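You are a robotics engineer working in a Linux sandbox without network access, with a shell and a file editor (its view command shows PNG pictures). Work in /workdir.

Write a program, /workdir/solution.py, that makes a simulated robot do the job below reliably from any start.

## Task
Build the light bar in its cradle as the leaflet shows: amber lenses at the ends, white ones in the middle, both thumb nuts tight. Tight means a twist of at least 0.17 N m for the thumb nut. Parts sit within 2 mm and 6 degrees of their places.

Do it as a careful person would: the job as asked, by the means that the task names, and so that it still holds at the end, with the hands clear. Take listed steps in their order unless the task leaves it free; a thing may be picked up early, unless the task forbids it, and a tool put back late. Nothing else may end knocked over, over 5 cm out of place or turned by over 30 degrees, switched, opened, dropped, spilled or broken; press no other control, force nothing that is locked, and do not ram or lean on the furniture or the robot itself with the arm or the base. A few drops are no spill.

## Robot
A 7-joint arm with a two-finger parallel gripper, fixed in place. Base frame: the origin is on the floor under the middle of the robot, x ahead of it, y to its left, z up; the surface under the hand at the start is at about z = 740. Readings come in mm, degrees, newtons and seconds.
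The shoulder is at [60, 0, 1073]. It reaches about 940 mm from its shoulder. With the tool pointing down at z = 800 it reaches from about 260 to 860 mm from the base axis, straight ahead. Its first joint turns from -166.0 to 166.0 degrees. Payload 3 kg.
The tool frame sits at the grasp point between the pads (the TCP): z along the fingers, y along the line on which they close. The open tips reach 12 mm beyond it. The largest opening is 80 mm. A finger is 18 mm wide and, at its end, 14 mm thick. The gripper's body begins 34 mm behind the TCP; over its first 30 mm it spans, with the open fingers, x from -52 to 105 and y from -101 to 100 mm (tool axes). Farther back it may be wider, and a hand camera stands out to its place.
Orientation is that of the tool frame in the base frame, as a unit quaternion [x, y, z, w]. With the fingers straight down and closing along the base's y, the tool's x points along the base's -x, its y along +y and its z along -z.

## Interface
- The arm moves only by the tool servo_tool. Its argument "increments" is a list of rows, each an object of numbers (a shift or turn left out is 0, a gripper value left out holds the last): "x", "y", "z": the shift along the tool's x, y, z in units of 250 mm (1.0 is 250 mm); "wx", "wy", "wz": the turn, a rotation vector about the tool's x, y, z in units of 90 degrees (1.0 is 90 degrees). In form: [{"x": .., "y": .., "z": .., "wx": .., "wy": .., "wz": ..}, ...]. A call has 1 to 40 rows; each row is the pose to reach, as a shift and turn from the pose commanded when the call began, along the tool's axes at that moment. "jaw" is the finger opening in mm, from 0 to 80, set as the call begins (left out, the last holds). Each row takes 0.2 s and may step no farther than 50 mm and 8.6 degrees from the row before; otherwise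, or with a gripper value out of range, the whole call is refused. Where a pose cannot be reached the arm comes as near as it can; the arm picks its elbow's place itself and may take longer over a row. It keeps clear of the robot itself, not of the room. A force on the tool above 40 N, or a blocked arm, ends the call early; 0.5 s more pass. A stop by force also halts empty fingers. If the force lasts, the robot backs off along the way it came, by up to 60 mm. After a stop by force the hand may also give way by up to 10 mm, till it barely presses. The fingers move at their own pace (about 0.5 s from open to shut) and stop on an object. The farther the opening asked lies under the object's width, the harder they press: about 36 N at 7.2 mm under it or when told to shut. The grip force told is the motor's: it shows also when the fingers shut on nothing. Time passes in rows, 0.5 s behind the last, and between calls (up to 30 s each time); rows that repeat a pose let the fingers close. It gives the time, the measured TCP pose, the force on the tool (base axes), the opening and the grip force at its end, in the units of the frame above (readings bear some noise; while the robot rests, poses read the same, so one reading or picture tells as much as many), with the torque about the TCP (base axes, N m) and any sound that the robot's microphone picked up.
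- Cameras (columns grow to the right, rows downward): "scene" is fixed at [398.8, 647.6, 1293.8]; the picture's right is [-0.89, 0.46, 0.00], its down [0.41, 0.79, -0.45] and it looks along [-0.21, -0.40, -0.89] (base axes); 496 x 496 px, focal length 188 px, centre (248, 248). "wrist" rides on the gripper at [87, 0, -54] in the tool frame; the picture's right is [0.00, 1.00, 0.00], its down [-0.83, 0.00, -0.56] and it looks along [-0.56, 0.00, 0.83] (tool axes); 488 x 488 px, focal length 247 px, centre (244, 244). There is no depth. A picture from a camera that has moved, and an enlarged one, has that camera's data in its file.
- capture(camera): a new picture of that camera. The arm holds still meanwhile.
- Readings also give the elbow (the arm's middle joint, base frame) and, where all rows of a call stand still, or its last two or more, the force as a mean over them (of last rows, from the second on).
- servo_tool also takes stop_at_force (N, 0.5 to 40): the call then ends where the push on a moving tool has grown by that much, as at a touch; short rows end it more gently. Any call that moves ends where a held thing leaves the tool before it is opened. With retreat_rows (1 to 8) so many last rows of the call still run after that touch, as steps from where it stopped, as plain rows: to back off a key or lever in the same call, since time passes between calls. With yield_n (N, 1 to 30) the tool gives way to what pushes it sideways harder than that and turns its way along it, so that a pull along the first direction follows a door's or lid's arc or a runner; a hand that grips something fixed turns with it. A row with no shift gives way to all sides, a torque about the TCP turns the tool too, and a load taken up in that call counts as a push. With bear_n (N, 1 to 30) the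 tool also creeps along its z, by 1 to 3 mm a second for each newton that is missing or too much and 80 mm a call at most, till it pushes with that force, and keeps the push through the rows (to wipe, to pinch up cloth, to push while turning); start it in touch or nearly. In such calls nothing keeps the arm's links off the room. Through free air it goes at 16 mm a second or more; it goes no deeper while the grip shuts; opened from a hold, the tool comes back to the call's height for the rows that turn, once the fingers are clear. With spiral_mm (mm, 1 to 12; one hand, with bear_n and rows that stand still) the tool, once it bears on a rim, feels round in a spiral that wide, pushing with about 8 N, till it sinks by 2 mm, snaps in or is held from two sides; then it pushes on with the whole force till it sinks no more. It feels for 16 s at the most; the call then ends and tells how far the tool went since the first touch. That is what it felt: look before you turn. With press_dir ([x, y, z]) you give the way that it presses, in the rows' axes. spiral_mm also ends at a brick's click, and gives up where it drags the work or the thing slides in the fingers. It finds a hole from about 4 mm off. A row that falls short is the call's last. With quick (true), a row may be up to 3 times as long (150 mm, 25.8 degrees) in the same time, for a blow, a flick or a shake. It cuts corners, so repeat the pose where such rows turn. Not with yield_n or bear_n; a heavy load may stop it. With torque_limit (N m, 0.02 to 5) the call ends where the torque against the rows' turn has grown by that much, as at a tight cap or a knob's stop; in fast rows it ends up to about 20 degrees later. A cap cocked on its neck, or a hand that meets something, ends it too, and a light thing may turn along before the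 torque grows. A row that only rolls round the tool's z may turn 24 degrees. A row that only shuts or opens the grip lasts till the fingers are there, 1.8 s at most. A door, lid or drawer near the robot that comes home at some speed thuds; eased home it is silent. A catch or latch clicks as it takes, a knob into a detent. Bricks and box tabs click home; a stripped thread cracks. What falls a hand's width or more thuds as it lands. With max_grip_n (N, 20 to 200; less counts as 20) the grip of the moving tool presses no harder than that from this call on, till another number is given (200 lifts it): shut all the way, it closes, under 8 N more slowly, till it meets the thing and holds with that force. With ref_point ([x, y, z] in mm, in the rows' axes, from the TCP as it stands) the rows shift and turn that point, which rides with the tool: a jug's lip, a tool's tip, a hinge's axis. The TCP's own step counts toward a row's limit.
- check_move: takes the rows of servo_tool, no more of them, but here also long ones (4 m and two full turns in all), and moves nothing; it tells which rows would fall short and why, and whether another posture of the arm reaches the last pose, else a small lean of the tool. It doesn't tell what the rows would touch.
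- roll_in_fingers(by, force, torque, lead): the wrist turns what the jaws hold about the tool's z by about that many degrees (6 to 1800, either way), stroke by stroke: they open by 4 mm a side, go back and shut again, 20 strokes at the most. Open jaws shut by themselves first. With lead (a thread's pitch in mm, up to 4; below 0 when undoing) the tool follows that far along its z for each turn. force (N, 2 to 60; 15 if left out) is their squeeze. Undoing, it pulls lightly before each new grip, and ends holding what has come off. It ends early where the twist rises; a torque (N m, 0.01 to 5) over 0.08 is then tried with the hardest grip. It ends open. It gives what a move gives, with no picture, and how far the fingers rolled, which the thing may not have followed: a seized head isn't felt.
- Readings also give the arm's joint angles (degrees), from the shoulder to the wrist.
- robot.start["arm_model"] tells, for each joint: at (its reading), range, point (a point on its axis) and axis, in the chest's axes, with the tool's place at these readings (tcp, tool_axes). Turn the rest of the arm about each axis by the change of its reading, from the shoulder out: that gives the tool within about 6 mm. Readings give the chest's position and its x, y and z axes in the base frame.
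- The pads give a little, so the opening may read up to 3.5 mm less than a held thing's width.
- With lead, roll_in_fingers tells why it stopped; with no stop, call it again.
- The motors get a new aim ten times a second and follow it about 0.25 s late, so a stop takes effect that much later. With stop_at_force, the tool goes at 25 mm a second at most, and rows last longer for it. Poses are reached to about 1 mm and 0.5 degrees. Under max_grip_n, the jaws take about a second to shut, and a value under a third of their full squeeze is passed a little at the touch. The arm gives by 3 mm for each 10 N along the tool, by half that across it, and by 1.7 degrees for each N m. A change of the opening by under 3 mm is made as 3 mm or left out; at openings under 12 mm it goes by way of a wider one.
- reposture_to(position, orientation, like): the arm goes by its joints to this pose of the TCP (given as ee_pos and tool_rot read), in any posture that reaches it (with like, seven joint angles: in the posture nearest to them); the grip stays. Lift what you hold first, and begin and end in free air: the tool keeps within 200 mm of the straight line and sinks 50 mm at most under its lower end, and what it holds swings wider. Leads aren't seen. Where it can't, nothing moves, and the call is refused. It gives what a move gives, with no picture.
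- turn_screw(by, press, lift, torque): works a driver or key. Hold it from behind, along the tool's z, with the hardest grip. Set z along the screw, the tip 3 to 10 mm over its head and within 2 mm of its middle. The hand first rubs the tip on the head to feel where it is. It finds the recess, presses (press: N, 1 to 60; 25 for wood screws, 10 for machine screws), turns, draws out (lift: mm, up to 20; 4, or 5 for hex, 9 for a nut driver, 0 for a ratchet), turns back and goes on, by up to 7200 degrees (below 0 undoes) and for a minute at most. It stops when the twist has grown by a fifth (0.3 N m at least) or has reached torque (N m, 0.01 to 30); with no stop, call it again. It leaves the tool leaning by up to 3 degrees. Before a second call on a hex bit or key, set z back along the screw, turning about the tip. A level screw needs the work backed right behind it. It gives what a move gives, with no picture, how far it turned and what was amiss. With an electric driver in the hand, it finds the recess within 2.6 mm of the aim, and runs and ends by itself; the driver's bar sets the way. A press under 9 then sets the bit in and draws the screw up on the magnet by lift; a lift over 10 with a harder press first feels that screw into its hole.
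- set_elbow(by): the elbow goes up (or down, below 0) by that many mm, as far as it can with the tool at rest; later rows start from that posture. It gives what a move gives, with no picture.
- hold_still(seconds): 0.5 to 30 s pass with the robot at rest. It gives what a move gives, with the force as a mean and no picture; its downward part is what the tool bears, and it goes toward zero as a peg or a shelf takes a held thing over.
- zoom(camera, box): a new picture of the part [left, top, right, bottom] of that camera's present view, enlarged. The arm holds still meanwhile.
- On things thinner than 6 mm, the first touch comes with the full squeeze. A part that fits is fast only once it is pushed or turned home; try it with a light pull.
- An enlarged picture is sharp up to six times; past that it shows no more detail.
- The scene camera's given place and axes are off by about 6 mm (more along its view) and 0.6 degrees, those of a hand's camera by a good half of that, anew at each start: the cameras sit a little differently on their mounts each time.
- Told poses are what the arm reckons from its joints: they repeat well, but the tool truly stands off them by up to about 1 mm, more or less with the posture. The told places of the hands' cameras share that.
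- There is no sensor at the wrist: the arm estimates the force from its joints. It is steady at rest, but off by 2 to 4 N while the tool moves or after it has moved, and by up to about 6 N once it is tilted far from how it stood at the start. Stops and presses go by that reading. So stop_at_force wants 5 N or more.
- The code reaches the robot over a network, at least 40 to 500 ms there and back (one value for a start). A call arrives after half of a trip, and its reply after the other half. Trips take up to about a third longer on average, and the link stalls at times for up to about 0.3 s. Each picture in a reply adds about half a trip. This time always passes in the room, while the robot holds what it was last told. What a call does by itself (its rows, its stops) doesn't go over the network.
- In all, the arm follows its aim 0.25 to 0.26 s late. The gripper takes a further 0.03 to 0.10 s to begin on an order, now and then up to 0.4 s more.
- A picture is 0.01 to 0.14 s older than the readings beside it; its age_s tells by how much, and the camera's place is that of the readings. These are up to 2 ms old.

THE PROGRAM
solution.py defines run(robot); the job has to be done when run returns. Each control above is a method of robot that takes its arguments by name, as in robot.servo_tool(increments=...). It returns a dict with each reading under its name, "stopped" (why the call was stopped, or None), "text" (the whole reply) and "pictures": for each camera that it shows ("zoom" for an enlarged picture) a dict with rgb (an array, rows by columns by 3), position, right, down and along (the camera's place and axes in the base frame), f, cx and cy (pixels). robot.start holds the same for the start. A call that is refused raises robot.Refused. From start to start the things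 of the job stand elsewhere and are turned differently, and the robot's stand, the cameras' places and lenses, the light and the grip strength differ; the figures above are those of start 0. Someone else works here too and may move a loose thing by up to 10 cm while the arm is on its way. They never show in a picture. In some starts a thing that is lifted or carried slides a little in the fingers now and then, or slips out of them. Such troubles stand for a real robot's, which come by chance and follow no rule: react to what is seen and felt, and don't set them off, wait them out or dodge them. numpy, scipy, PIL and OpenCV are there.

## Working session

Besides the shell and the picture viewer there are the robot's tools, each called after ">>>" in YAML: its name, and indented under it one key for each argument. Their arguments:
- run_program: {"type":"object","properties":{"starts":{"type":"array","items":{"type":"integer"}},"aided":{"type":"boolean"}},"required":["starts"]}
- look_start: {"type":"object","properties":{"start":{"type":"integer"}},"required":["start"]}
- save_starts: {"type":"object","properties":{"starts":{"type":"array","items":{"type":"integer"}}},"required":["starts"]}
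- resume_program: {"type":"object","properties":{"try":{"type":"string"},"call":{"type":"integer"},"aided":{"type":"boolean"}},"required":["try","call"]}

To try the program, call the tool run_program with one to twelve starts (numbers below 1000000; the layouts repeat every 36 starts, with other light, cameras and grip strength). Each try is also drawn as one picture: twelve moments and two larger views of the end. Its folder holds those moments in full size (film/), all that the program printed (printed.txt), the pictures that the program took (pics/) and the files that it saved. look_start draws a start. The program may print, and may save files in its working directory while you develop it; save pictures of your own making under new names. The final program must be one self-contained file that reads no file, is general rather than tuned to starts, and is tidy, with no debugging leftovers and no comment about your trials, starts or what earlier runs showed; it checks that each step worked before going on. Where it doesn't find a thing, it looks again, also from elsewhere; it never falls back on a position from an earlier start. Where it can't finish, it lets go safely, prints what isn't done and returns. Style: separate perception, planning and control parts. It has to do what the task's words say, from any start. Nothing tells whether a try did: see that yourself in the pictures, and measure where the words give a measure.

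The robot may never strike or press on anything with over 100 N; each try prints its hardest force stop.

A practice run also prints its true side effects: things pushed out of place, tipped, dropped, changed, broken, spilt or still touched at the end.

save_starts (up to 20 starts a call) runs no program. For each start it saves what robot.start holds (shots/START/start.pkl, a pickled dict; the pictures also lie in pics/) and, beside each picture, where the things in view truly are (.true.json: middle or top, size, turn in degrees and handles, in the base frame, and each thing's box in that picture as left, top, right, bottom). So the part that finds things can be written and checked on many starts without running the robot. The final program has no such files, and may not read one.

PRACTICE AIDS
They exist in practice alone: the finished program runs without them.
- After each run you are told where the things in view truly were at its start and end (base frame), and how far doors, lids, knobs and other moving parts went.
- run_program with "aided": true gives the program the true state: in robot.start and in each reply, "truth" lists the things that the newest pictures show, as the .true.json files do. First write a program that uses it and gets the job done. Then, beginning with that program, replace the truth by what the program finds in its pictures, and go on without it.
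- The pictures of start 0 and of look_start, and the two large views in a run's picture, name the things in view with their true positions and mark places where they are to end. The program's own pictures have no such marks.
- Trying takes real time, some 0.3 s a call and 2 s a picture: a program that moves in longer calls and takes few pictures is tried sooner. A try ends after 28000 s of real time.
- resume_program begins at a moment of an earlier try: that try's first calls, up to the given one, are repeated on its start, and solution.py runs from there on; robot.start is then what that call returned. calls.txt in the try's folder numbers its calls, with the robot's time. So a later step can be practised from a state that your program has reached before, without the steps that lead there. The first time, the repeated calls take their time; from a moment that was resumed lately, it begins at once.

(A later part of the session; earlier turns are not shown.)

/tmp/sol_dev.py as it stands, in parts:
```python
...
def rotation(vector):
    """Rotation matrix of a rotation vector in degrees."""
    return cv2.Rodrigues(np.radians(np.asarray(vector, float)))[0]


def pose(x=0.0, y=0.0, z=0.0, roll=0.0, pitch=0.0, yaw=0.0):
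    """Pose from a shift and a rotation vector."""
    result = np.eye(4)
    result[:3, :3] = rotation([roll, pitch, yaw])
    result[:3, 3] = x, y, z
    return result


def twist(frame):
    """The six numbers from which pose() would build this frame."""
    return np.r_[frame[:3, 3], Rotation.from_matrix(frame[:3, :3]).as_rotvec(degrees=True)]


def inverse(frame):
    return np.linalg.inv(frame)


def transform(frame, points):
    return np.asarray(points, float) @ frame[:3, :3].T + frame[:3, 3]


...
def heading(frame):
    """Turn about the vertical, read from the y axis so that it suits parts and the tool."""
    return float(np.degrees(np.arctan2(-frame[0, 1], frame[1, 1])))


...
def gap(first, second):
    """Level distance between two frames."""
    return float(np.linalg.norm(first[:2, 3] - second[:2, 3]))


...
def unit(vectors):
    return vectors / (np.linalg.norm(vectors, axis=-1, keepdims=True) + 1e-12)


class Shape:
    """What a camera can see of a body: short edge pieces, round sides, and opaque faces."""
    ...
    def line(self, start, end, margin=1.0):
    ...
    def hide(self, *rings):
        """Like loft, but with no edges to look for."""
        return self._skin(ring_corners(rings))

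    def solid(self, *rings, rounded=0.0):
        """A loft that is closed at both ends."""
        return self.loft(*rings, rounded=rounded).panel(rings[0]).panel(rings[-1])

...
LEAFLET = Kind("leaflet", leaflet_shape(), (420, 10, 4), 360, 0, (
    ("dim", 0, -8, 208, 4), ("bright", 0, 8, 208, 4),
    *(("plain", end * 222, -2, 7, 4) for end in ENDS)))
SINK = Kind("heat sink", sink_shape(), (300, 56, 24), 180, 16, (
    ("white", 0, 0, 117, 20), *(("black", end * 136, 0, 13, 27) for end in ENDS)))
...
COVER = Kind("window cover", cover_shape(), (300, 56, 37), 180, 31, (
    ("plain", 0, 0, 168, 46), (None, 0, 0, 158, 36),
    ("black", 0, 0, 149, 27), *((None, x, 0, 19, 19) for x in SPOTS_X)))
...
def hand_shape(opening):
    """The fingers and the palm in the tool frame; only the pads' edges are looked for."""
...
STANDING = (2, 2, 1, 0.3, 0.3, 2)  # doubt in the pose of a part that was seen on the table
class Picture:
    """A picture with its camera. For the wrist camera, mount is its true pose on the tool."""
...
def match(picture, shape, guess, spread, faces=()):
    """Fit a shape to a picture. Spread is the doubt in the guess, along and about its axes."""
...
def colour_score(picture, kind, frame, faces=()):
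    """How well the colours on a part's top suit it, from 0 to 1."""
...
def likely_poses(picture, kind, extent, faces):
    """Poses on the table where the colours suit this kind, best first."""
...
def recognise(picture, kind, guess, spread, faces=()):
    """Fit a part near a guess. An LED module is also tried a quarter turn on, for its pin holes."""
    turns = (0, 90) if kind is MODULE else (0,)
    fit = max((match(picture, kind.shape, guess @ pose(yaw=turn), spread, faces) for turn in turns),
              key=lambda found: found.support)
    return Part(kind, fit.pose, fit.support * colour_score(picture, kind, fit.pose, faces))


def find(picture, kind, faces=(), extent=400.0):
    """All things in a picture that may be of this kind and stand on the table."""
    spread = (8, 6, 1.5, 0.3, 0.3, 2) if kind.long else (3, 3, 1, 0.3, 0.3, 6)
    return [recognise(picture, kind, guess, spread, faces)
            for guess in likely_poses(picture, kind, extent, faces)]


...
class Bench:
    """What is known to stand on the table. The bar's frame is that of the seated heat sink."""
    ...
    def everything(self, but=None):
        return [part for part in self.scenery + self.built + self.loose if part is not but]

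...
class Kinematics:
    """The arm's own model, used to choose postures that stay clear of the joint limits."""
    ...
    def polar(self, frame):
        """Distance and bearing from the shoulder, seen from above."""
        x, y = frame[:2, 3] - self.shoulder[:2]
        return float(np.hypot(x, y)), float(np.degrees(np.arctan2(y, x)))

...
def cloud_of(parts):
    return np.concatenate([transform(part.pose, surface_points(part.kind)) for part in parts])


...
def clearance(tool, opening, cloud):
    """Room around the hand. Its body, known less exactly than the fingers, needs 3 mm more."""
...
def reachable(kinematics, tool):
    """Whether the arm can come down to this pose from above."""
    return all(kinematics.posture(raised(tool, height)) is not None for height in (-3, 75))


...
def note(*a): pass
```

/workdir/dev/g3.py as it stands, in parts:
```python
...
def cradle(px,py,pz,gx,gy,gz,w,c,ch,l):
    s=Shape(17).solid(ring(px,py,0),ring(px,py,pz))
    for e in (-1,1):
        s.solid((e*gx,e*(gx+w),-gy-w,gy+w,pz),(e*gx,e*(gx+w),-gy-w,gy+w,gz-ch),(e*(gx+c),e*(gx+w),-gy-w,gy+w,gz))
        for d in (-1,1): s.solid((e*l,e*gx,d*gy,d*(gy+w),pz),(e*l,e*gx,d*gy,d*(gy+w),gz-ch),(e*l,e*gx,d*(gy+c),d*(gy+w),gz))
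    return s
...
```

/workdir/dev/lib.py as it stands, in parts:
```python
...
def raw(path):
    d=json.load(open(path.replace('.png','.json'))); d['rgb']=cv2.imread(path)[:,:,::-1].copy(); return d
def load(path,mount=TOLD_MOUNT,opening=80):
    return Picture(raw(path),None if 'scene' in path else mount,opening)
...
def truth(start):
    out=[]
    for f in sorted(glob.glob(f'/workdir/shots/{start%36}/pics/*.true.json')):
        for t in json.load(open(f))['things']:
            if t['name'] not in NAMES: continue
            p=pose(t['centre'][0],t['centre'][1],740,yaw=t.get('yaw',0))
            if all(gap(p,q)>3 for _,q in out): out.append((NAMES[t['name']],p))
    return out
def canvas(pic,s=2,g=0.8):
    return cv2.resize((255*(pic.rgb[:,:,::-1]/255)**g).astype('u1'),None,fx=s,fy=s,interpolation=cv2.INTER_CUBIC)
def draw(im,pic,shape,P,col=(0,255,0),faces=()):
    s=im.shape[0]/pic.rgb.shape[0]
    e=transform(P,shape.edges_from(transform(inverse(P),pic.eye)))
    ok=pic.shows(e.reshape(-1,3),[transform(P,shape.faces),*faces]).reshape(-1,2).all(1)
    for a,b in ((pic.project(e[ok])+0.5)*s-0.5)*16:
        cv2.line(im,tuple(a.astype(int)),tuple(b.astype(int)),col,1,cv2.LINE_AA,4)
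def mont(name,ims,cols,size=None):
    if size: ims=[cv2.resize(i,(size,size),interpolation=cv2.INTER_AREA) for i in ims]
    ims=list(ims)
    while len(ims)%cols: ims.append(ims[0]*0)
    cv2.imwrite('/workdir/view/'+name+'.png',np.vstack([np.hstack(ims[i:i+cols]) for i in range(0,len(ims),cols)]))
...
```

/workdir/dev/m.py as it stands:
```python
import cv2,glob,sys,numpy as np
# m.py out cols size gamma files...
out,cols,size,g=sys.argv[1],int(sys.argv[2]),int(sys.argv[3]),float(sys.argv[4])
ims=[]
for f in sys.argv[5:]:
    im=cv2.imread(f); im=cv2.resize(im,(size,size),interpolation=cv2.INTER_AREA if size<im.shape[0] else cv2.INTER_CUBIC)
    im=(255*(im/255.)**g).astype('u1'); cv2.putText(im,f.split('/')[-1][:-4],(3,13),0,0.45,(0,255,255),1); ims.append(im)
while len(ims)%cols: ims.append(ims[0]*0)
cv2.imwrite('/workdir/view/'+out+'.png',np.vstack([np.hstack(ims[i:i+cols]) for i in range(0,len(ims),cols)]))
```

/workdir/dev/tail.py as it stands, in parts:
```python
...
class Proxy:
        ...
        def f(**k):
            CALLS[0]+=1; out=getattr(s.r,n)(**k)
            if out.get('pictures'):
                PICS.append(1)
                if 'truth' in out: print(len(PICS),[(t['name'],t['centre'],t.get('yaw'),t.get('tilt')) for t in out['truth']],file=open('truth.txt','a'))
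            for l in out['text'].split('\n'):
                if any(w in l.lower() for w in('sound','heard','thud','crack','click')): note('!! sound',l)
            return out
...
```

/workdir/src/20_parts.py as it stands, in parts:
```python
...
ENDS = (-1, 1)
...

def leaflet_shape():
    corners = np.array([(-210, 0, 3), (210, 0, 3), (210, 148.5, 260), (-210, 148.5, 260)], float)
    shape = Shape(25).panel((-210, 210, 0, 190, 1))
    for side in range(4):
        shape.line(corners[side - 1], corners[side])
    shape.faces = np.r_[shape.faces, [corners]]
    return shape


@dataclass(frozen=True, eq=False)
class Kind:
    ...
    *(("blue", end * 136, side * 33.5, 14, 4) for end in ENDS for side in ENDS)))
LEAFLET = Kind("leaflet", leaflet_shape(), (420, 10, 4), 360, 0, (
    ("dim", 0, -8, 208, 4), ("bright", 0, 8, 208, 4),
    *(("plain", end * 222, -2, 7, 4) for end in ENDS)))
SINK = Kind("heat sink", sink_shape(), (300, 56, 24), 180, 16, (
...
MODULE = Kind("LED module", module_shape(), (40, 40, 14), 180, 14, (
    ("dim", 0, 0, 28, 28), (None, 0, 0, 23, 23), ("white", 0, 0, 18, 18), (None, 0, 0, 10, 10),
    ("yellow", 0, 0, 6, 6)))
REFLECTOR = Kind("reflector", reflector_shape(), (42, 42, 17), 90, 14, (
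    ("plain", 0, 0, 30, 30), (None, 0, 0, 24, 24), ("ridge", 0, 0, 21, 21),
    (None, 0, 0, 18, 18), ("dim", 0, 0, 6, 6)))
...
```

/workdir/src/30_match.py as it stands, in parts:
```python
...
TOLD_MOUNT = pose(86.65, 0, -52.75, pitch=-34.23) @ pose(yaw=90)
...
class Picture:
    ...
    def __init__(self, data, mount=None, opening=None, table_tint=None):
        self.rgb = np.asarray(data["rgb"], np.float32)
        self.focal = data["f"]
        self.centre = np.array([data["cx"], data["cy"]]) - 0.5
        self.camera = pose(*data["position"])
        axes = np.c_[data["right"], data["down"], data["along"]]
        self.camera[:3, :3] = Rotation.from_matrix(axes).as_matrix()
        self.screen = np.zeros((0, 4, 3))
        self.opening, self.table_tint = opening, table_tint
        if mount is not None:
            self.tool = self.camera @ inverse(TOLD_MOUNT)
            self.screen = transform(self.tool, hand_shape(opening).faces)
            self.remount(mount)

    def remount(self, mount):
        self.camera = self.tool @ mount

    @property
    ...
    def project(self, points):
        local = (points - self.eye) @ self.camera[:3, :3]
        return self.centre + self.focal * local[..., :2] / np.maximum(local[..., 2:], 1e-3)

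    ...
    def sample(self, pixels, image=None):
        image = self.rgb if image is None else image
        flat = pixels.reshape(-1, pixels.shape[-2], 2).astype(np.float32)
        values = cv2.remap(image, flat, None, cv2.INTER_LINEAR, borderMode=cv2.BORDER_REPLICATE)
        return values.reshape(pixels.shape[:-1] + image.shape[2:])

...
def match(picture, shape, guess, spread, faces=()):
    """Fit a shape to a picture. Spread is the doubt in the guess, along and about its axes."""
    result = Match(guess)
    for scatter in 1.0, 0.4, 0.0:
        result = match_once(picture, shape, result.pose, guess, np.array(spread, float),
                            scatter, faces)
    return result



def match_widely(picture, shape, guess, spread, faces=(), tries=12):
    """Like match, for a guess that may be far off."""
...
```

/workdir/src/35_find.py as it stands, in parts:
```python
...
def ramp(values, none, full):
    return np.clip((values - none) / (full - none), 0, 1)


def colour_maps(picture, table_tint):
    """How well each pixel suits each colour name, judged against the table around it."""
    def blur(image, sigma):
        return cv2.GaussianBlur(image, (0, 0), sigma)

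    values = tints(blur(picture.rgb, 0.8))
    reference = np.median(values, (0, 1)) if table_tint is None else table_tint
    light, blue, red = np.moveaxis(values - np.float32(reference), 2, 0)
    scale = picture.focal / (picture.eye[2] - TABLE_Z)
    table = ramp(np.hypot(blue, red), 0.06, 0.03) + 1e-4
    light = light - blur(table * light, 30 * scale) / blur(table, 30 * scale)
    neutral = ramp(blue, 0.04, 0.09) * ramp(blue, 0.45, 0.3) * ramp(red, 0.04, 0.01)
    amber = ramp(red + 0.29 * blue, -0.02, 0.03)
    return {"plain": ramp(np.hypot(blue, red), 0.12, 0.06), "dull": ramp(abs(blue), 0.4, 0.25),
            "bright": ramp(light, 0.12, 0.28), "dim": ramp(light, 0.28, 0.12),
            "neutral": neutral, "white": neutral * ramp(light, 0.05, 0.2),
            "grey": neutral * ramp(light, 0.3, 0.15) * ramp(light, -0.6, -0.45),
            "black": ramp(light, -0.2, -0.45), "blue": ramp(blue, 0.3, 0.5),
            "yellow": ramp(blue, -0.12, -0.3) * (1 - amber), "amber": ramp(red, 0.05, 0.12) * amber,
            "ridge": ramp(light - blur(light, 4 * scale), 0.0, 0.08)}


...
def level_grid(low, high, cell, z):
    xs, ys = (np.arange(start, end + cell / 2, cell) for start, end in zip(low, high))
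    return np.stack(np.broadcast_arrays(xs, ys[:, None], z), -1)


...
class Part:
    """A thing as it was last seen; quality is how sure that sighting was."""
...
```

```bash
cd /workdir/dev && ls ../runs/015_start27/pics | head -40 | tr '\n' ' '; for d in ../runs/015*; do echo $d $(grep -c "'leaflet'" $d/log.txt) $(grep 'end real' $d/log.txt); done; python3 m.py a 4 400 0.8 $(for s in 27 17 30; do ls ../runs/015_start$s/pics/*wrist.png | tail -4; done)
```

```text
000_scene.json 000_scene.png 000_wrist.json 000_wrist.png 003_wrist.json 003_wrist.png 004_zoom.json 004_zoom.png 006_zoom.json 006_zoom.png 008_wrist.json 008_wrist.png 009_zoom.json 009_zoom.png 010_zoom.json 010_zoom.png 013_wrist.json 013_wrist.png 014_zoom.json 014_zoom.png 015_zoom.json 015_zoom.png 017_wrist.json 017_wrist.png 018_zoom.json 018_zoom.png 019_zoom.json 019_zoom.png 023_zoom.json 023_zoom.png 025_zoom.json 025_zoom.png 026_zoom.json 026_zoom.png 029_zoom.json 029_zoom.png 031_zoom.json 031_zoom.png ../runs/015_start1 0 [27 p17] == end real 110
../runs/015_start11 1 [27 p17] == end real 107
../runs/015_start16 1 [27 p17] == end real 107
../runs/015_start17 0 [26 p17] == end real 112
../runs/015_start18 0 [27 p17] == end real 116
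../runs/015_start25 0 [27 p17] == end real 104
../runs/015_start27 0 [27 p17] == end real 117
../runs/015_start30 1 [27 p17] == end real 111
../runs/015_start31 0 [27 p17] == end real 116
../runs/015_start35 0 [27 p17] == end real 116
../runs/015_start4 0 [27 p17] == end real 109
../runs/015_start9 1 [27 p17] == end real 102
```

View /workdir/view/a.png

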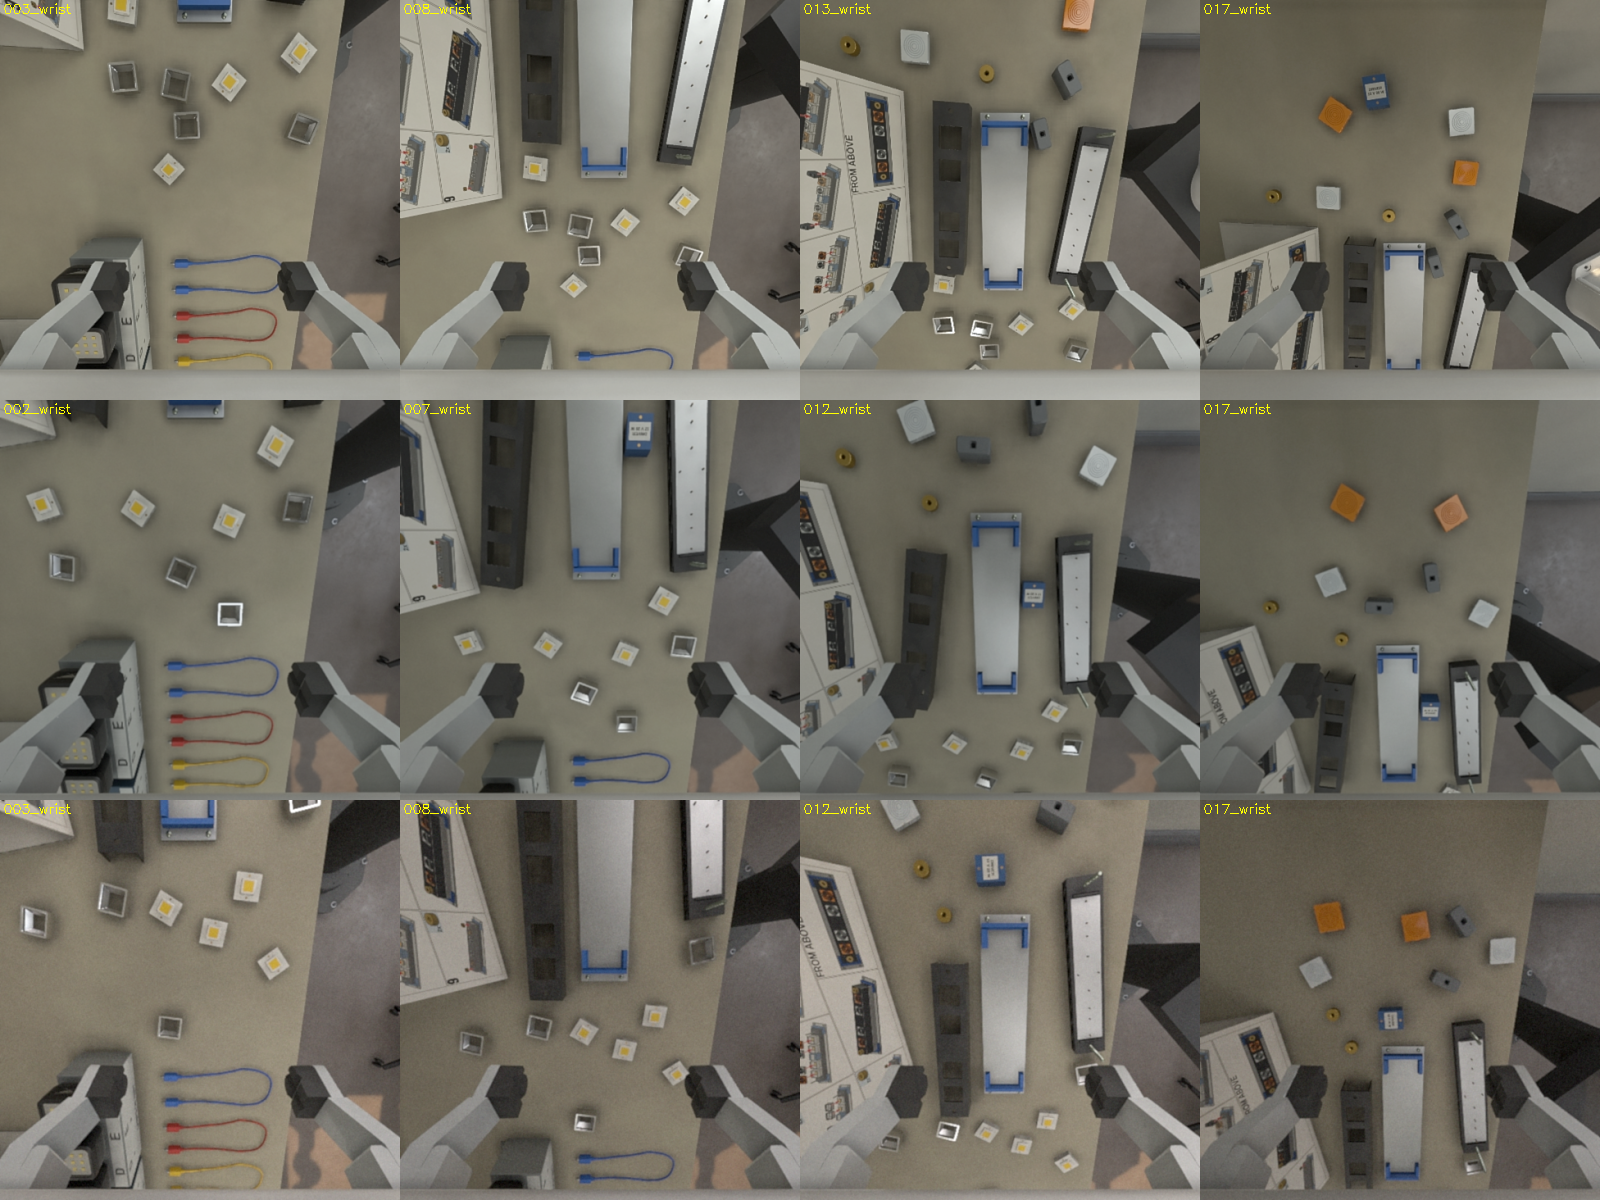

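```bash
cd /workdir/dev && cat >> lib.py <<'EOF'
def survey(d):
    c=pickle.load(open(sorted(glob.glob(d+'/ck*.pkl'))[0],'rb')); fs=sorted(glob.glob(d+'/pics/*.png'))[2:]
    P=[Picture(raw(f),c['mount'],80,c['tint']) for f in fs[:17]]
    return c,P[0:12:3],[p for i,p in enumerate(P[:12]) if i%3],P[12:]
EOF
cat > t13.py <<'EOF'
from lib import *
for d in sorted(glob.glob('/workdir/runs/015_*')):
    s=int(d.split('start')[1]); c,W,H,C=survey(d); T=truth(s)
    for kind in COVER,SINK:
        p=[q for k,q in T if k is kind][0]; line=f'{s} {kind.name[:5]}'
        for w in W:
            fit=match(w,kind.shape,p,STANDING); L=likely_poses(w,kind,400.,[])
            F=[recognise(w,kind,g,(8, 6, 1.5, 0.3, 0.3, 2)) for g in L[:1]]
            line+=f' | s{fit.support:.2f} n{fit.pieces} c{colour_score(w,kind,fit.pose):.2f} L{[round(gap(g,p)) for g in L[:3]]}'+''.join(f' {gap(f.pose,p):.0f}/{f.quality:.2f}' for f in F)
        print(line)
    print('   leaf',[[(*twist(inverse(c['cradle'])@f.pose)[[0,1,5]].round().tolist(),round(float(f.quality),2)) for f in find(w,LEAFLET)[:2]] for w in W])
EOF
python3 t13.py
```

```text
1 windo | s0.64 n77 c0.29 L[506, 461] 503/0.18 | s0.71 n100 c0.62 L[382, 13, 119] 380/0.20 | s0.73 n76 c0.51 L[124, 379, 410] 123/0.16 | s0.68 n17 c0.55 L[492] 497/0.16
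1 heat  | s0.57 n108 c0.80 L[15, 352, 104] 1/0.46 | s0.74 n112 c0.95 L[3, 215, 381] 1/0.70 | s0.82 n131 c0.97 L[2, 55] 1/0.80 | s0.87 n33 c0.49 L[]
   leaf [[(114.0, 42.0, 180.0, 0.34), (144.0, -103.0, -176.0, 0.23)], [(-44.0, -42.0, -0.0, 0.45), (-91.0, 42.0, -180.0, 0.32)], [(-151.0, 39.0, -179.0, 0.22), (-152.0, -27.0, -7.0, 0.24)], [(-328.0, -323.0, -174.0, 0.13), (-386.0, -236.0, -117.0, 0.2)]]
11 windo | s0.00 n0 c0.97 L[] | s0.72 n92 c0.85 L[111, 74, 13] 107/0.29 | s0.86 n119 c0.72 L[11, 75, 112] 0/0.62 | s0.88 n89 c0.62 L[]
11 heat  | s0.00 n0 c0.00 L[] | s0.83 n118 c0.98 L[126, 1, 74] 128/0.10 | s0.79 n146 c0.94 L[1, 96, 132] 0/0.74 | s0.64 n131 c0.86 L[97, 270, 343] 96/0.14
   leaf [[(-541.0, 121.0, 1.0, 0.31), (-490.0, 153.0, 9.0, 0.24)], [(-154.0, 270.0, -5.0, 0.32), (-148.0, 42.0, 180.0, 0.32)], [(-20.0, -102.0, 0.0, 0.4), (36.0, 42.0, 180.0, 0.38)], [(177.0, 24.0, 174.0, 0.21), (180.0, -99.0, 2.0, 0.19)]]
16 windo | s0.73 n22 c0.95 L[458] 458/0.15 | s0.72 n109 c0.80 L[22, 76, 108] 0/0.58 | s0.84 n114 c0.75 L[12, 277, 111] 1/0.63 | s0.95 n49 c0.50 L[285, 549, 367] 283/0.30
16 heat  | s0.00 n0 c0.00 L[] | s0.90 n84 c0.95 L[321, 201, 236] 331/0.14 | s0.90 n147 c0.95 L[0, 430, 219] 0/0.86 | s0.72 n131 c0.95 L[8, 76] 0/0.69
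   leaf [[(-521.0, 129.0, 1.0, 0.22), (-443.0, -298.0, -156.0, 0.14)], [(-138.0, 240.0, -4.0, 0.48), (-136.0, 30.0, -173.0, 0.16)], [(34.0, -92.0, -176.0, 0.48), (-11.0, -42.0, -0.0, 0.47)], [(179.0, -128.0, 4.0, 0.29), (196.0, -79.0, -176.0, 0.27)]]
17 windo | s0.51 n6 c0.78 L[] | s0.75 n94 c0.70 L[65, 116, 13] 71/0.27 | s0.62 n89 c0.87 L[11, 107, 271] 1/0.54 | s0.61 n97 c0.56 L[]
17 heat  | s0.00 n0 c0.00 L[] | s0.83 n133 c0.96 L[2, 78, 199] 0/0.80 | s0.77 n132 c0.95 L[3, 83, 158] 0/0.74 | s0.71 n121 c0.84 L[136, 17, 169] 131/0.17
   leaf [[(-586.0, 121.0, 0.0, 0.42), (-468.0, 184.0, 19.0, 0.16)], [(-165.0, 31.0, -175.0, 0.2), (-166.0, 144.0, -71.0, 0.2)], [(24.0, -112.0, -174.0, 0.26), (-42.0, 42.0, 180.0, 0.42)], [(83.0, 41.0, 180.0, 0.39), (74.0, -43.0, -0.0, 0.38)]]
18 windo | s0.81 n69 c0.42 L[] | s0.79 n101 c0.63 L[14, 282, 122] 3/0.50 | s0.76 n100 c0.73 L[60, 108] 55/0.33 | s0.62 n24 c0.91 L[]
18 heat  | s0.58 n125 c0.85 L[14, 311, 127] 0/0.51 | s0.78 n127 c0.95 L[5, 181, 191] 1/0.75 | s0.85 n112 c0.97 L[233, 1, 50] 228/0.12 | s0.00 n0 c0.00 L[]
   leaf [[(83.0, 42.0, 180.0, 0.37), (78.0, -43.0, -0.0, 0.41)], [(28.0, -42.0, 0.0, 0.48), (81.0, -89.0, -167.0, 0.38)], [(-127.0, 231.0, -5.0, 0.54), (-127.0, -11.0, -162.0, 0.16)], [(-530.0, 120.0, 1.0, 0.26), (-351.0, -304.0, -169.0, 0.12)]]
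25 windo | s0.65 n29 c0.79 L[] | s0.69 n119 c0.73 L[18, 114] 3/0.51 | s0.78 n119 c0.64 L[12, 246, 383] 2/0.51 | s0.85 n90 c0.27 L[546] 561/0.08
25 heat  | s0.00 n0 c0.00 L[] | s0.93 n118 c0.98 L[137, 3, 66] 130/0.07 | s0.90 n144 c0.94 L[3, 183, 202] 2/0.85 | s0.79 n124 c0.88 L[214, 10, 73] 216/0.15
   leaf [[(-513.0, 123.0, 1.0, 0.26), (-228.0, 40.0, 102.0, 0.16)], [(-192.0, 154.0, -76.0, 0.37), (-149.0, -41.0, -0.0, 0.29)], [(92.0, -167.0, -9.0, 0.37), (-16.0, -90.0, 171.0, 0.4)], [(231.0, 165.0, 110.0, 0.31), (184.0, -132.0, 170.0, 0.26)]]
27 windo | s0.00 n0 c0.00 L[] | s0.75 n69 c0.72 L[128] 123/0.27 | s0.67 n119 c0.69 L[8, 221, 114] 0/0.46 | s0.65 n103 c0.44 L[35, 443, 401] 35/0.26
27 heat  | s0.00 n0 c0.00 L[] | s0.90 n123 c0.98 L[3, 150, 358] 1/0.88 | s0.85 n131 c0.93 L[3, 165, 197] 1/0.79 | s0.74 n81 c0.68 L[323, 85] 331/0.12
   leaf [[(-590.0, 120.0, 0.0, 0.37), (-237.0, 83.0, -110.0, 0.15)], [(-189.0, 162.0, -76.0, 0.29), (-147.0, 239.0, -18.0, 0.24)], [(36.0, -42.0, 0.0, 0.47), (-57.0, -111.0, 174.0, 0.42)], [(94.0, -42.0, 0.0, 0.37), (87.0, 42.0, 180.0, 0.43)]]
30 windo | s0.50 n28 c0.82 L[] | s0.63 n102 c0.83 L[28, 70, 121] 36/0.36 | s0.65 n119 c0.75 L[7, 107, 103] 1/0.48 | s0.65 n91 c0.52 L[98, 171, 30] 105/0.18
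30 heat  | s0.00 n0 c0.00 L[] | s0.83 n96 c0.91 L[202, 456, 358] 208/0.09 | s0.79 n158 c0.91 L[4, 425, 145] 1/0.72 | s0.69 n131 c0.93 L[10, 152, 146] 1/0.64
   leaf [[(-537.0, 122.0, 1.0, 0.27), (-300.0, 30.0, -118.0, 0.14)], [(-168.0, 163.0, -77.0, 0.53), (-138.0, 182.0, 10.0, 0.49)], [(26.0, -126.0, -172.0, 0.51), (78.0, 42.0, 180.0, 0.31)], [(79.0, 42.0, 180.0, 0.35), (100.0, -42.0, -0.0, 0.35)]]
31 windo | s0.77 n93 c0.70 L[121, 84, 34] 139/0.21 | s0.68 n99 c0.86 L[17, 111, 368] 2/0.59 | s0.77 n74 c0.81 L[126, 16] 123/0.27 | s0.00 n0 c0.00 L[]
31 heat  | s0.76 n64 c0.72 L[369, 180] 369/0.11 | s0.81 n113 c0.96 L[4, 172, 227] 2/0.78 | s0.86 n143 c0.92 L[2, 198, 176] 2/0.80 | s0.87 n24 c0.49 L[]
   leaf [[(115.0, 42.0, -180.0, 0.37), (153.0, -43.0, -0.0, 0.33)], [(-34.0, 42.0, 180.0, 0.38), (-44.0, -42.0, 0.0, 0.48)], [(-136.0, 244.0, -7.0, 0.21), (-140.0, -26.0, -8.0, 0.18)], [(-569.0, 129.0, 3.0, 0.29), (-366.0, -302.0, -172.0, 0.12)]]
35 windo | s0.00 n0 c0.00 L[] | s0.59 n48 c0.82 L[294] 307/0.16 | s0.68 n119 c0.84 L[7, 113, 288] 0/0.57 | s0.61 n117 c0.71 L[10, 111, 370] 1/0.43
35 heat  | s0.85 n72 c0.95 L[] | s0.83 n155 c0.72 L[2, 386, 98] 1/0.60 | s0.68 n118 c0.91 L[6, 244, 237] 1/0.63 | s0.67 n72 c0.67 L[250, 202, 397] 233/0.09
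   leaf [[(-308.0, -103.0, -28.0, 0.19), (-316.0, 221.0, -7.0, 0.16)], [(-148.0, -131.0, 177.0, 0.44), (-129.0, 250.0, -15.0, 0.2)], [(-40.0, 41.0, 180.0, 0.43), (50.0, 41.0, 180.0, 0.41)], [(104.0, 42.0, -180.0, 0.41), (95.0, -42.0, 0.0, 0.35)]]
4 windo | s0.71 n64 c0.78 L[165, 221] 173/0.19 | s0.55 n101 c0.91 L[7, 116, 415] 3/0.50 | s0.65 n119 c0.83 L[10, 113, 368] 4/0.54 | s0.75 n36 c0.68 L[455] 451/0.13
4 heat  | s0.74 n97 c0.66 L[152, 19] 148/0.08 | s0.74 n130 c0.90 L[2, 146, 419] 2/0.66 | s0.83 n143 c0.95 L[2, 84, 65] 2/0.79 | s0.88 n13 c0.33 L[]
   leaf [[(79.0, 41.0, -180.0, 0.38), (86.0, -44.0, -0.0, 0.39)], [(-79.0, -97.0, -173.0, 0.43), (-39.0, -44.0, 0.0, 0.44)], [(-136.0, 278.0, -14.0, 0.29), (-129.0, 40.0, -179.0, 0.35)], [(-586.0, 126.0, 3.0, 0.27), (-510.0, 183.0, 22.0, 0.14)]]
9 windo | s0.00 n0 c0.00 L[] | s0.73 n80 c0.90 L[117, 18] 106/0.30 | s0.70 n119 c0.80 L[7, 111, 234] 1/0.56 | s0.85 n80 c0.44 L[85, 297] 88/0.26
9 heat  | s0.00 n0 c0.00 L[] | s0.88 n121 c0.96 L[4, 158, 162] 1/0.84 | s0.87 n118 c0.95 L[2, 191, 388] 1/0.83 | s0.78 n96 c0.79 L[15, 81, 329] 1/0.62
   leaf [[(-585.0, 120.0, 0.0, 0.32), (-386.0, -116.0, -7.0, 0.13)], [(-133.0, 41.0, -180.0, 0.3), (-139.0, 208.0, 1.0, 0.26)], [(59.0, -119.0, -175.0, 0.45), (20.0, -42.0, -0.0, 0.39)], [(132.0, -41.0, 1.0, 0.3), (120.0, 41.0, 179.0, 0.32)]]
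```

```bash
cd /workdir && python3 - <<'EOF'
p='src/30_match.py'; s=open(p).read()
s=s.replace('''        self.opening, self.table_tint = opening, table_tint
        if mount is not None:
            self.tool = self.camera @ inverse(TOLD_MOUNT)
            self.screen = transform(self.tool, hand_shape(opening).faces)
            self.remount(mount)

    def remount(self, mount):
        self.camera = self.tool @ mount
''','''        self.data, self.opening, self.table_tint = data, opening, table_tint
        if mount is not None:
            self.tool = self.camera @ inverse(TOLD_MOUNT)
            self.screen = transform(self.tool, hand_shape(opening).faces)
            self.camera = self.tool @ mount
''').replace("    return result\n\n\n\ndef match_widely","    return result\n\n\ndef match_widely")
open(p,'w').write(s)
p='src/35_find.py'; s=open(p).read()
s+='''

def find_leaflet(pictures, cradle):
    """The pose behind the cradle at which the leaflet's outline is brighter inside than outside."""
    edges = LEAFLET.shape.edges
    rim, facing = edges.mean(1), unit(np.cross(*np.diff(LEAFLET.shape.faces[-1, :3], axis=0)))
    inward = np.cross(facing, unit(edges[:, 1] - edges[:, 0]))
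    best = cradle @ pose(y=230)
    for cell, count in (7.0, 21), (2.0, 6), (0.7, 4):
        shifts = level_grid(np.full(2, -cell * count), np.full(2, cell * count), cell, 0.0)
        shifts, options = shifts.reshape(-1, 1, 3), []
        for yaw in np.arange(-count, count + 1) * cell / 7:
            frame, scores = best @ pose(yaw=yaw), 0.0
            for picture in pictures:
                inner, outer = (picture.project(transform(frame, rim + depth * inward + shifts))
                                for depth in (2 + cell / 2, -2 - cell / 2))
                contrast = np.log((picture.sample(inner) + 4) / (picture.sample(outer) + 4))
                in_view = (abs(inner - picture.centre) < picture.centre).all(2)
                scores += (in_view * (ramp(contrast.min(2), 0.05, 0.25) - 0.35)).sum(1)
            options.append((scores.max(), frame @ pose(*shifts[scores.argmax(), 0])))
        score, best = max(options, key=lambda option: option[0])
    note('leaflet', twist(inverse(cradle) @ best), score)  #DEV
    return Part(LEAFLET, best, score)
'''
open(p,'w').write(s)
EOF
cd dev; cat > t14.py <<'EOF'
from lib import *
ims=[]; out={}
for d in sorted(glob.glob('/workdir/runs/015_*')):
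    s=int(d.split('start')[1]); c,W,H,C=survey(d); t=time.time(); f=find_leaflet(W,c['cradle']); out[s]=c['cradle'],[f.pose]
    print(s,twist(inverse(c['cradle'])@f.pose)[[0,1,5]],f.quality.round(1),twist(f.pose@pose(y=95))[[0,1,5]],round(time.time()-t,1))
    for w in W[1:3]:
        im=canvas(w,1); draw(im,w,LEAFLET.shape,f.pose); ims.append(im)
mont('a',ims,6,270); pickle.dump(out,open('lay2.pkl','wb'))
EOF
python3 t14.py
```

```text
1 [  0.34 205.69   3.54] 32.2 [536.09 684.47 -41.58] 2.6
11 [ -3.76 244.39  -5.01] 30.9 [800.8  145.85 -94.95] 2.4
16 [ -7.79 229.13  -4.71] 32.0 [885.56  50.82 -94.63] 2.2
17 [  9.83 239.14   7.71] 30.7 [665.79 599.81 -37.19] 2.3
18 [  8.26 220.89  -4.16] 31.8 [524.36 645.87 -49.13] 2.3
25 [  8.24 193.84   1.39] 33.0 [752.13  95.9  -88.38] 2.3
27 [ -4.24 178.46  -2.87] 32.7 [ 590.67 -448.93 -137.83] 2.2
30 [ 35.75 209.2    9.6 ] 32.0 [589.56 633.63 -35.3 ] 2.2
31 [ 35.65 226.08  -0.81] 30.5 [579.42 597.51 -45.83] 2.2
35 [-21.   195.    -0.77] 35.9 [447.21 687.14 -45.75] 2.3
4 [-26.81 240.87   3.89] 31.8 [575.18 624.63 -40.96] 2.3
9 [ 10.03 199.5    1.14] 31.4 [ 599.59 -470.84 -133.92] 2.4
```

View /workdir/view/a.png

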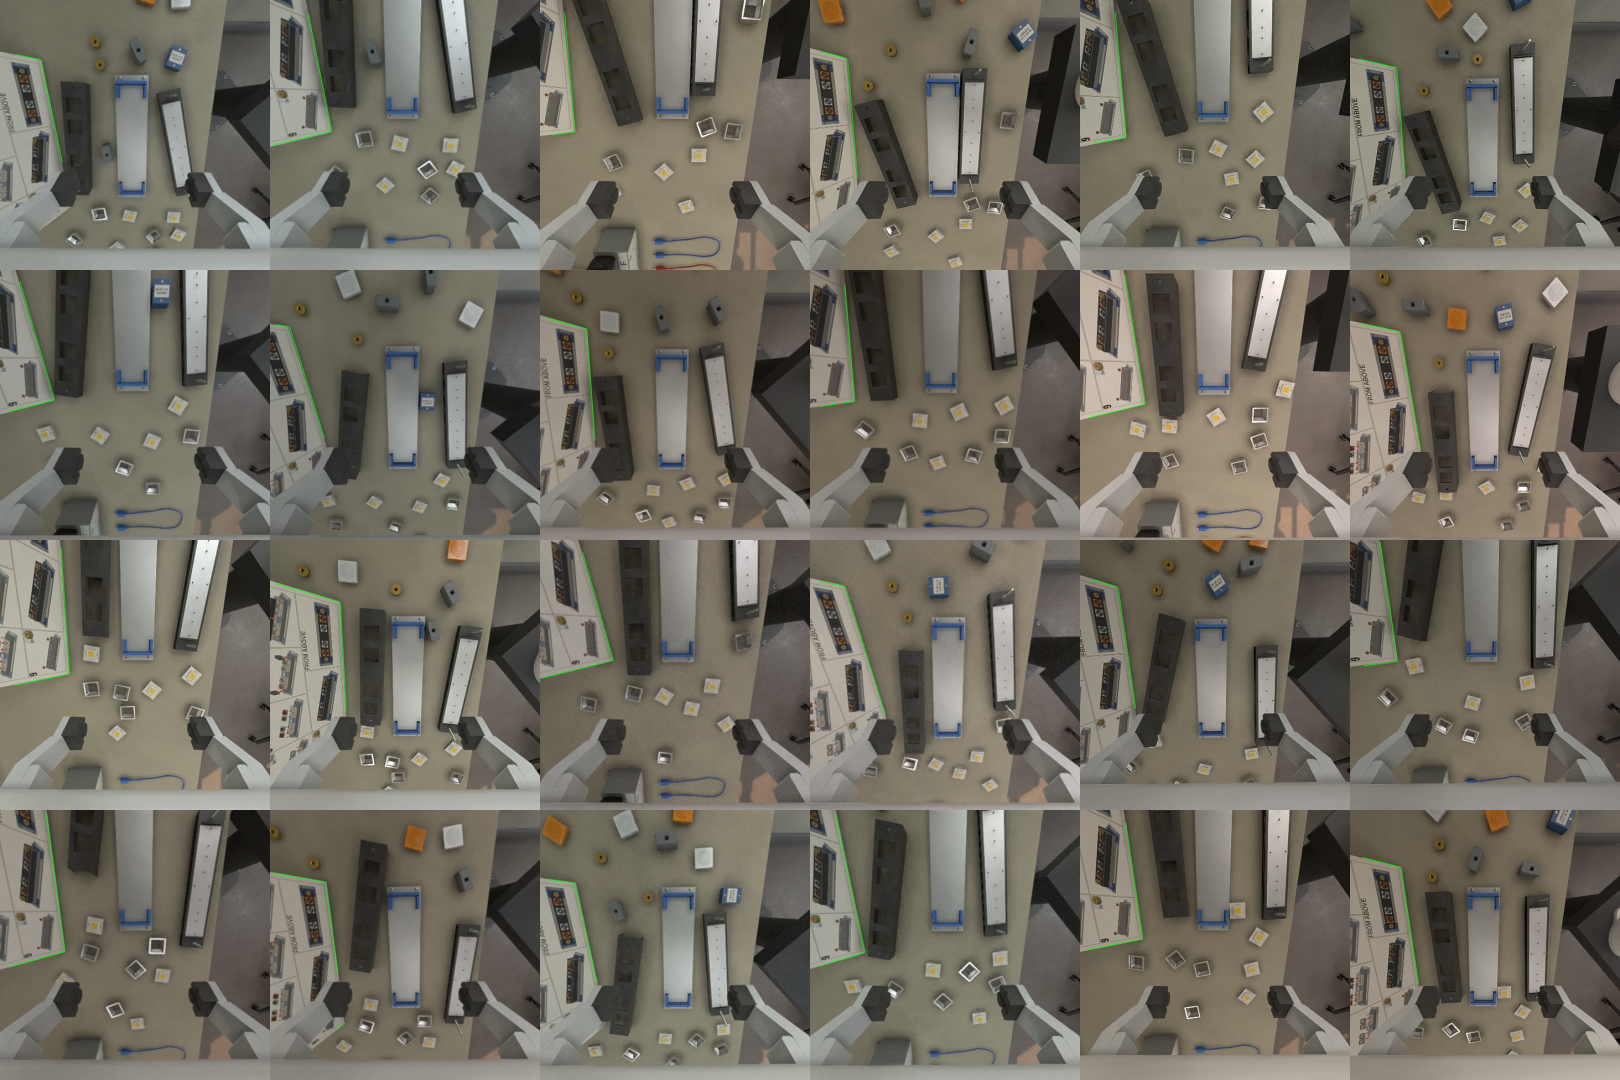

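```bash
cd /workdir && python3 - <<'EOF'
p='src/20_parts.py'; s=open(p).read()
old=s[s.index('def leaflet_shape'):s.index('@dataclass(frozen=True, eq=False)')]
new='''def leaflet_shape():
    """A board that leans back by 30 degrees; the space under it counts as solid."""
    board = (-210, 0, 3), (210, 0, 3), (210, 148.5, 260), (-210, 148.5, 260)
    shape = Shape(25).hide((-210, 210, 0, 190, 3), (-210, 210, 148.5, 155, 260))
    for side in range(4):
        shape.line(board[side - 1], board[side])
    return shape


'''
s=s.replace(old,new)
s=s.replace('''(420, 10, 4), 360, 0, (
    ("dim", 0, -8, 208, 4), ("bright", 0, 8, 208, 4),
    *(("plain", end * 222, -2, 7, 4) for end in ENDS)))''','''(420, 10, 260), 360, 0, ())''')
open(p,'w').write(s)
p='src/35_find.py'; s=open(p).read()
s=s.replace("unit(np.cross(*np.diff(LEAFLET.shape.faces[-1, :3], axis=0)))","rotation([60, 0, 0])[:, 2]")
s=s.replace('''            "bright": ramp(light, 0.12, 0.28), "dim": ramp(light, 0.28, 0.12),
            "neutral": neutral, "white": neutral * ramp(light, 0.05, 0.2),''','''            "dim": ramp(light, 0.28, 0.12),
            "neutral": neutral, "white": neutral * ramp(light, 0.05, 0.2),''')
open(p,'w').write(s)
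EOF
cd dev; cat >> lib.py <<'EOF'
def layout(s):
    L=pickle.load(open('/workdir/dev/lay.pkl','rb')); L.update(pickle.load(open('/workdir/dev/lay2.pkl','rb')))
    K=Kinematics(pickle.load(open(f'/workdir/shots/{s}/start.pkl','rb'))); cr,lf=L[s]; B=Bench(cr); B.scenery=[Part(LEAFLET,p) for p in lf]
    B.loose=[Part(k,p,1) for k,p in truth(s)]; return K,B
EOF
cat > t15.py <<'EOF'
from lib import *
for s,xy in (1,(-327,194)),(4,(-328,266)),(9,(-258,223)),(16,(288,307)),(17,(-292,255)),(27,(-148,117)),(31,(-273,273)),(35,(-321,206)),(30,(-292,247)),(25,(-275,219)):
    K,B=layout(s); cr=B.cradle.pose; p=min(B.loose,key=lambda p:gap(p.pose,cr@pose(*xy)))
    cloud=cloud_of([q for q in B.everything(p) if gap(q.pose,p.pose)<450 and (q.kind in(LEAFLET,COVER) or p.kind is MODULE and q.kind is REFLECTOR)]); cloud=cloud[np.linalg.norm(cloud[:,:2]-p.pose[:2,3],axis=1)<260]
    print(s,p.kind.name,'r',round(K.polar(p.pose)[0]),'in leaflet frame',twist(inverse(B.scenery[0].pose)@p.pose)[[0,1,5]].round())
    res=[]
    for turn in range(0,360,15):
        best=None
        for tilt,ln,sh in itertools.product((0,10,-10,20,-20,-30,30,40,50),(0,5,-5) if p.kind is MODULE else (0,5,-5,10,-10) if p.kind is REFLECTOR else (0,10,-10,18,-18),(0,8,-8)):
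            tool=pose(*p.pose[:2,3],740+p.kind.grip_z+abs(tilt)/10+abs(ln)*.5,yaw=heading(p.pose)+turn)@pose(sh)@pose(roll=ln)@pose(pitch=180+tilt)
            w=transform(tool,(0,0,-210))-K.shoulder; a=w@tool[:3,2]
            if np.hypot(a,np.sqrt(w@w-a*a)-88)>722: continue
            c=clearance(tool,52 if turn%90==0 else 66,cloud)
            if c>-3 and (best is None or min(c,6)>best[0]+.5) and reachable(K,tool): best=(min(round(c),6),tilt,ln,sh)
        if best: res.append(f'{turn}:{best}')
    print('    ',' '.join(res),flush=True)
EOF
time python3 t15.py; python3 -c "
from lib import *
K,B=layout(0); print(K.points,K.axes,K.tool,K.low,K.high,K.zero)"
```

```text
1 reflector r 855 in leaflet frame [-334.    5.  -49.]
     0:(6, 20, 5, 8) 15:(6, 20, 10, 0) 45:(3, 20, 10, 8) 120:(6, -20, 10, -8) 135:(6, -20, 5, -8) 150:(6, -20, 0, -8) 165:(6, -20, 0, -8) 180:(6, -20, -5, 0) 195:(6, -20, -5, -8) 210:(0, -20, -10, -8) 300:(6, 20, -10, 8) 315:(6, 20, -5, 8) 330:(6, 20, 0, 8) 345:(6, 20, 0, 8)
4 LED module r 834 in leaflet frame [-304.   54. -176.]
     45:(6, 30, -5, 8) 60:(6, 20, 0, 8) 75:(5, 30, 5, 8)
9 reflector r 713 in leaflet frame [-277.   21.  172.]
     0:(6, 30, -10, 0) 15:(6, 40, 0, 0) 30:(6, 30, 0, 8) 45:(6, 30, 0, 8) 60:(6, 40, 0, 0) 75:(6, 30, 10, 0) 90:(6, 10, 5, 8) 105:(6, 30, 5, 8) 120:(0, 40, 10, 8) 165:(6, -20, 10, -8) 180:(6, 0, 10, -8) 195:(6, -10, 0, 0) 210:(6, 0, 0, -8) 225:(6, 0, 0, -8) 240:(6, 0, -5, -8) 255:(6, -10, 0, -8) 270:(6, -20, -5, -8) 285:(-2, -20, -10, -8) 330:(1, 20, -10, 8) 345:(6, 20, -10, 0)
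16 end block r 840 in leaflet frame [287.  99.  13.]
     120:(4, -30, 0, -8) 135:(6, -20, -10, -8) 150:(6, -10, -18, 0) 165:(6, 0, -18, -8) 180:(1, 0, -18, -8) 300:(6, 40, 0, 8) 315:(6, 50, 10, 0)
17 LED module r 817 in leaflet frame [-300.   48.   97.]
     105:(1, 20, -5, 8) 120:(6, 30, 0, 8) 135:(6, 20, 5, 8) 150:(6, 10, 5, 8) 165:(6, 40, 5, 8) 285:(6, -10, 5, 0) 300:(6, -10, 5, 0) 315:(6, -10, 0, -8) 330:(6, -20, -5, -8)
27 LED module r 583 in leaflet frame [-150.  -64.  -97.]
     0:(-2, 10, 5, 8) 45:(5, 20, 5, -8) 60:(6, 10, 5, 0) 75:(-1, 0, 5, 8) 90:(-1, 20, 5, 0) 105:(-1, -10, 5, -8) 120:(3, -10, 5, -8) 135:(6, -10, 5, -8) 150:(0, -10, -5, -8) 165:(-3, 0, -5, 0) 180:(-2, -10, -5, -8) 195:(-3, 0, -5, 8) 210:(3, 0, -5, 8) 225:(2, -10, -5, 0) 240:(-1, 0, -5, -8) 255:(-3, 0, -5, -8) 270:(-3, 0, -5, -8) 285:(0, 20, -5, 8) 300:(6, 20, -5, 8) 315:(6, 10, -5, 8) 330:(2, 30, 5, 8) 345:(-3, 20, 5, 8)
31 reflector r 823 in leaflet frame [-312.   38. -143.]
     0:(6, 30, -10, 0) 15:(6, 20, -5, 8) 30:(6, 10, -5, 0) 45:(6, 20, 5, 8) 60:(6, 30, 10, 8) 75:(1, 10, 10, 0) 105:(-1, 10, 10, -8) 135:(4, 10, 10, -8) 150:(6, 0, 10, 0) 165:(6, 0, 10, 0) 180:(6, 0, 10, 0) 195:(6, 0, 10, -8) 210:(6, -20, 0, 0) 225:(6, -20, -10, -8) 240:(5, -20, -10, 0) 255:(1, -10, -10, 0) 270:(2, -10, -10, 8) 285:(6, -10, -10, 8) 300:(-2, 0, -10, -8) 330:(-1, 0, -10, 8) 345:(2, 10, -10, 8)
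35 LED module r 849 in leaflet frame [-298.   10.  -41.]
     120:(6, -20, 5, -8) 135:(2, -20, 0, -8) 300:(6, 20, -5, 8) 315:(6, 20, 0, 8) 330:(6, 40, 5, 8)
30 reflector r 862 in leaflet frame [-316.   97.   66.]
     165:(6, 30, -10, 8) 180:(6, 40, 0, 0) 195:(6, 30, 5, 8) 210:(-2, 30, 10, 0)
25 LED module r 722 in leaflet frame [-279.   29. -110.]
     0:(2, 30, 5, 0) 15:(5, 20, 5, 8) 30:(-3, 30, 5, 8) 90:(6, -20, 0, -8) 105:(-2, -10, -5, 8) 120:(6, 0, 0, -8) 135:(6, 0, 0, -8) 150:(6, 0, 0, -8) 165:(6, -10, -5, -8) 180:(3, -10, -5, -8) 195:(-1, -20, 0, -8) 255:(4, 20, -5, 8) 270:(2, 30, -5, -8) 285:(-1, 30, 0, 8) 300:(6, 30, 5, 8) 315:(6, 30, 5, 8) 330:(6, 40, 5, 0) 345:(-1, 40, 5, 8)
[[  59.9   -0.1 1073. ]
 [  59.9   -0.1 1073. ]
 [  50.1  -16.2 1388.4]
 [  91.5   55.  1393.4]
 [ 280.9  379.5 1278.8]
 [ 280.9  379.5 1278.8]
 [ 325.2  455.4 1171.8]] [[ 0.    0.    1.  ]
 [-0.85  0.52  0.  ]
 [-0.03 -0.05  1.  ]
 [-0.86  0.5  -0.  ]
 [ 0.44  0.75 -0.49]
 [-0.86  0.5  -0.  ]
 [-0.   -0.   -1.  ]] [[  -1.     0.    -0.   325.2]
 [   0.     1.    -0.   455.4]
 [   0.    -0.    -1.  1071.8]
 [   0.     0.     0.     1. ]] [-164.  -99. -164.    6. -164.  -33. -209.] [164.  99. 164. 174. 164. 179. 119.] [ 58.62  -3.42   1.15 122.5    0.07  60.94  59.73]
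real	0m4.362s
user	0m4.507s
sys	0m0.056s
```

```bash
cd /workdir/dev && cat > t16.py <<'EOF'
from lib import *
ims=[]
for s in 17,27,11:
    c,W,H,C=survey(f'/workdir/runs/015_start{s}'); cr=c['cradle']
    W=sorted(W,key=lambda w:transform(inverse(cr),w.eye)[0])
    for w in W[0],:
        print(transform(inverse(cr),w.eye))
        g=level_grid((-800,-250),(-300,400),1.25,0.0)[::-1]; im=w.sample(w.project(transform(cr,g)))[:,:,::-1].astype('u1').copy()
        for x in range(-800,-299,100): cv2.line(im,(int((x+800)/1.25),0),(int((x+800)/1.25),999),(0,255,0))
        for y in range(-200,401,100): cv2.line(im,(0,int((400-y)/1.25)),(999,int((400-y)/1.25)),(0,255,0))
        ims.append(im)
for s in range(36):
    K,B=layout(s); st=pickle.load(open(f'/workdir/shots/{s}/start.pkl','rb')); pic=Picture(st['pictures']['scene']); e=transform(inverse(B.cradle.pose),pic.eye)
    px=pic.project(transform(B.cradle.pose,(-650,200,60))); 
    if e[0]<-250 and len(ims)<8 and (abs(px-248)<190).all():
        print(s,e,px); ims.append(cv2.resize(cv2.getRectSubPix(canvas(pic,1),(200,260),tuple(px)),ims[0].shape[1::-1],interpolation=cv2.INTER_CUBIC))
mont('a',ims,4)
EOF
python3 t16.py
```

```text
[-362.25   -6.27  364.13]
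[-363.64    7.39  374.03]
[-365.36   -7.42  362.3 ]
5 [-267.1  -112.38  554.3 ] [ 66.1  322.56]
12 [-531.22 -496.92  555.8 ] [ 92.69 273.73]
15 [-435.38  -60.34  714.9 ] [116.29 398.92]
19 [-399.34 -235.59  554.7 ] [ 86.5  297.49]
23 [-596.76 -414.91  715.6 ] [ 77.48 327.54]
```

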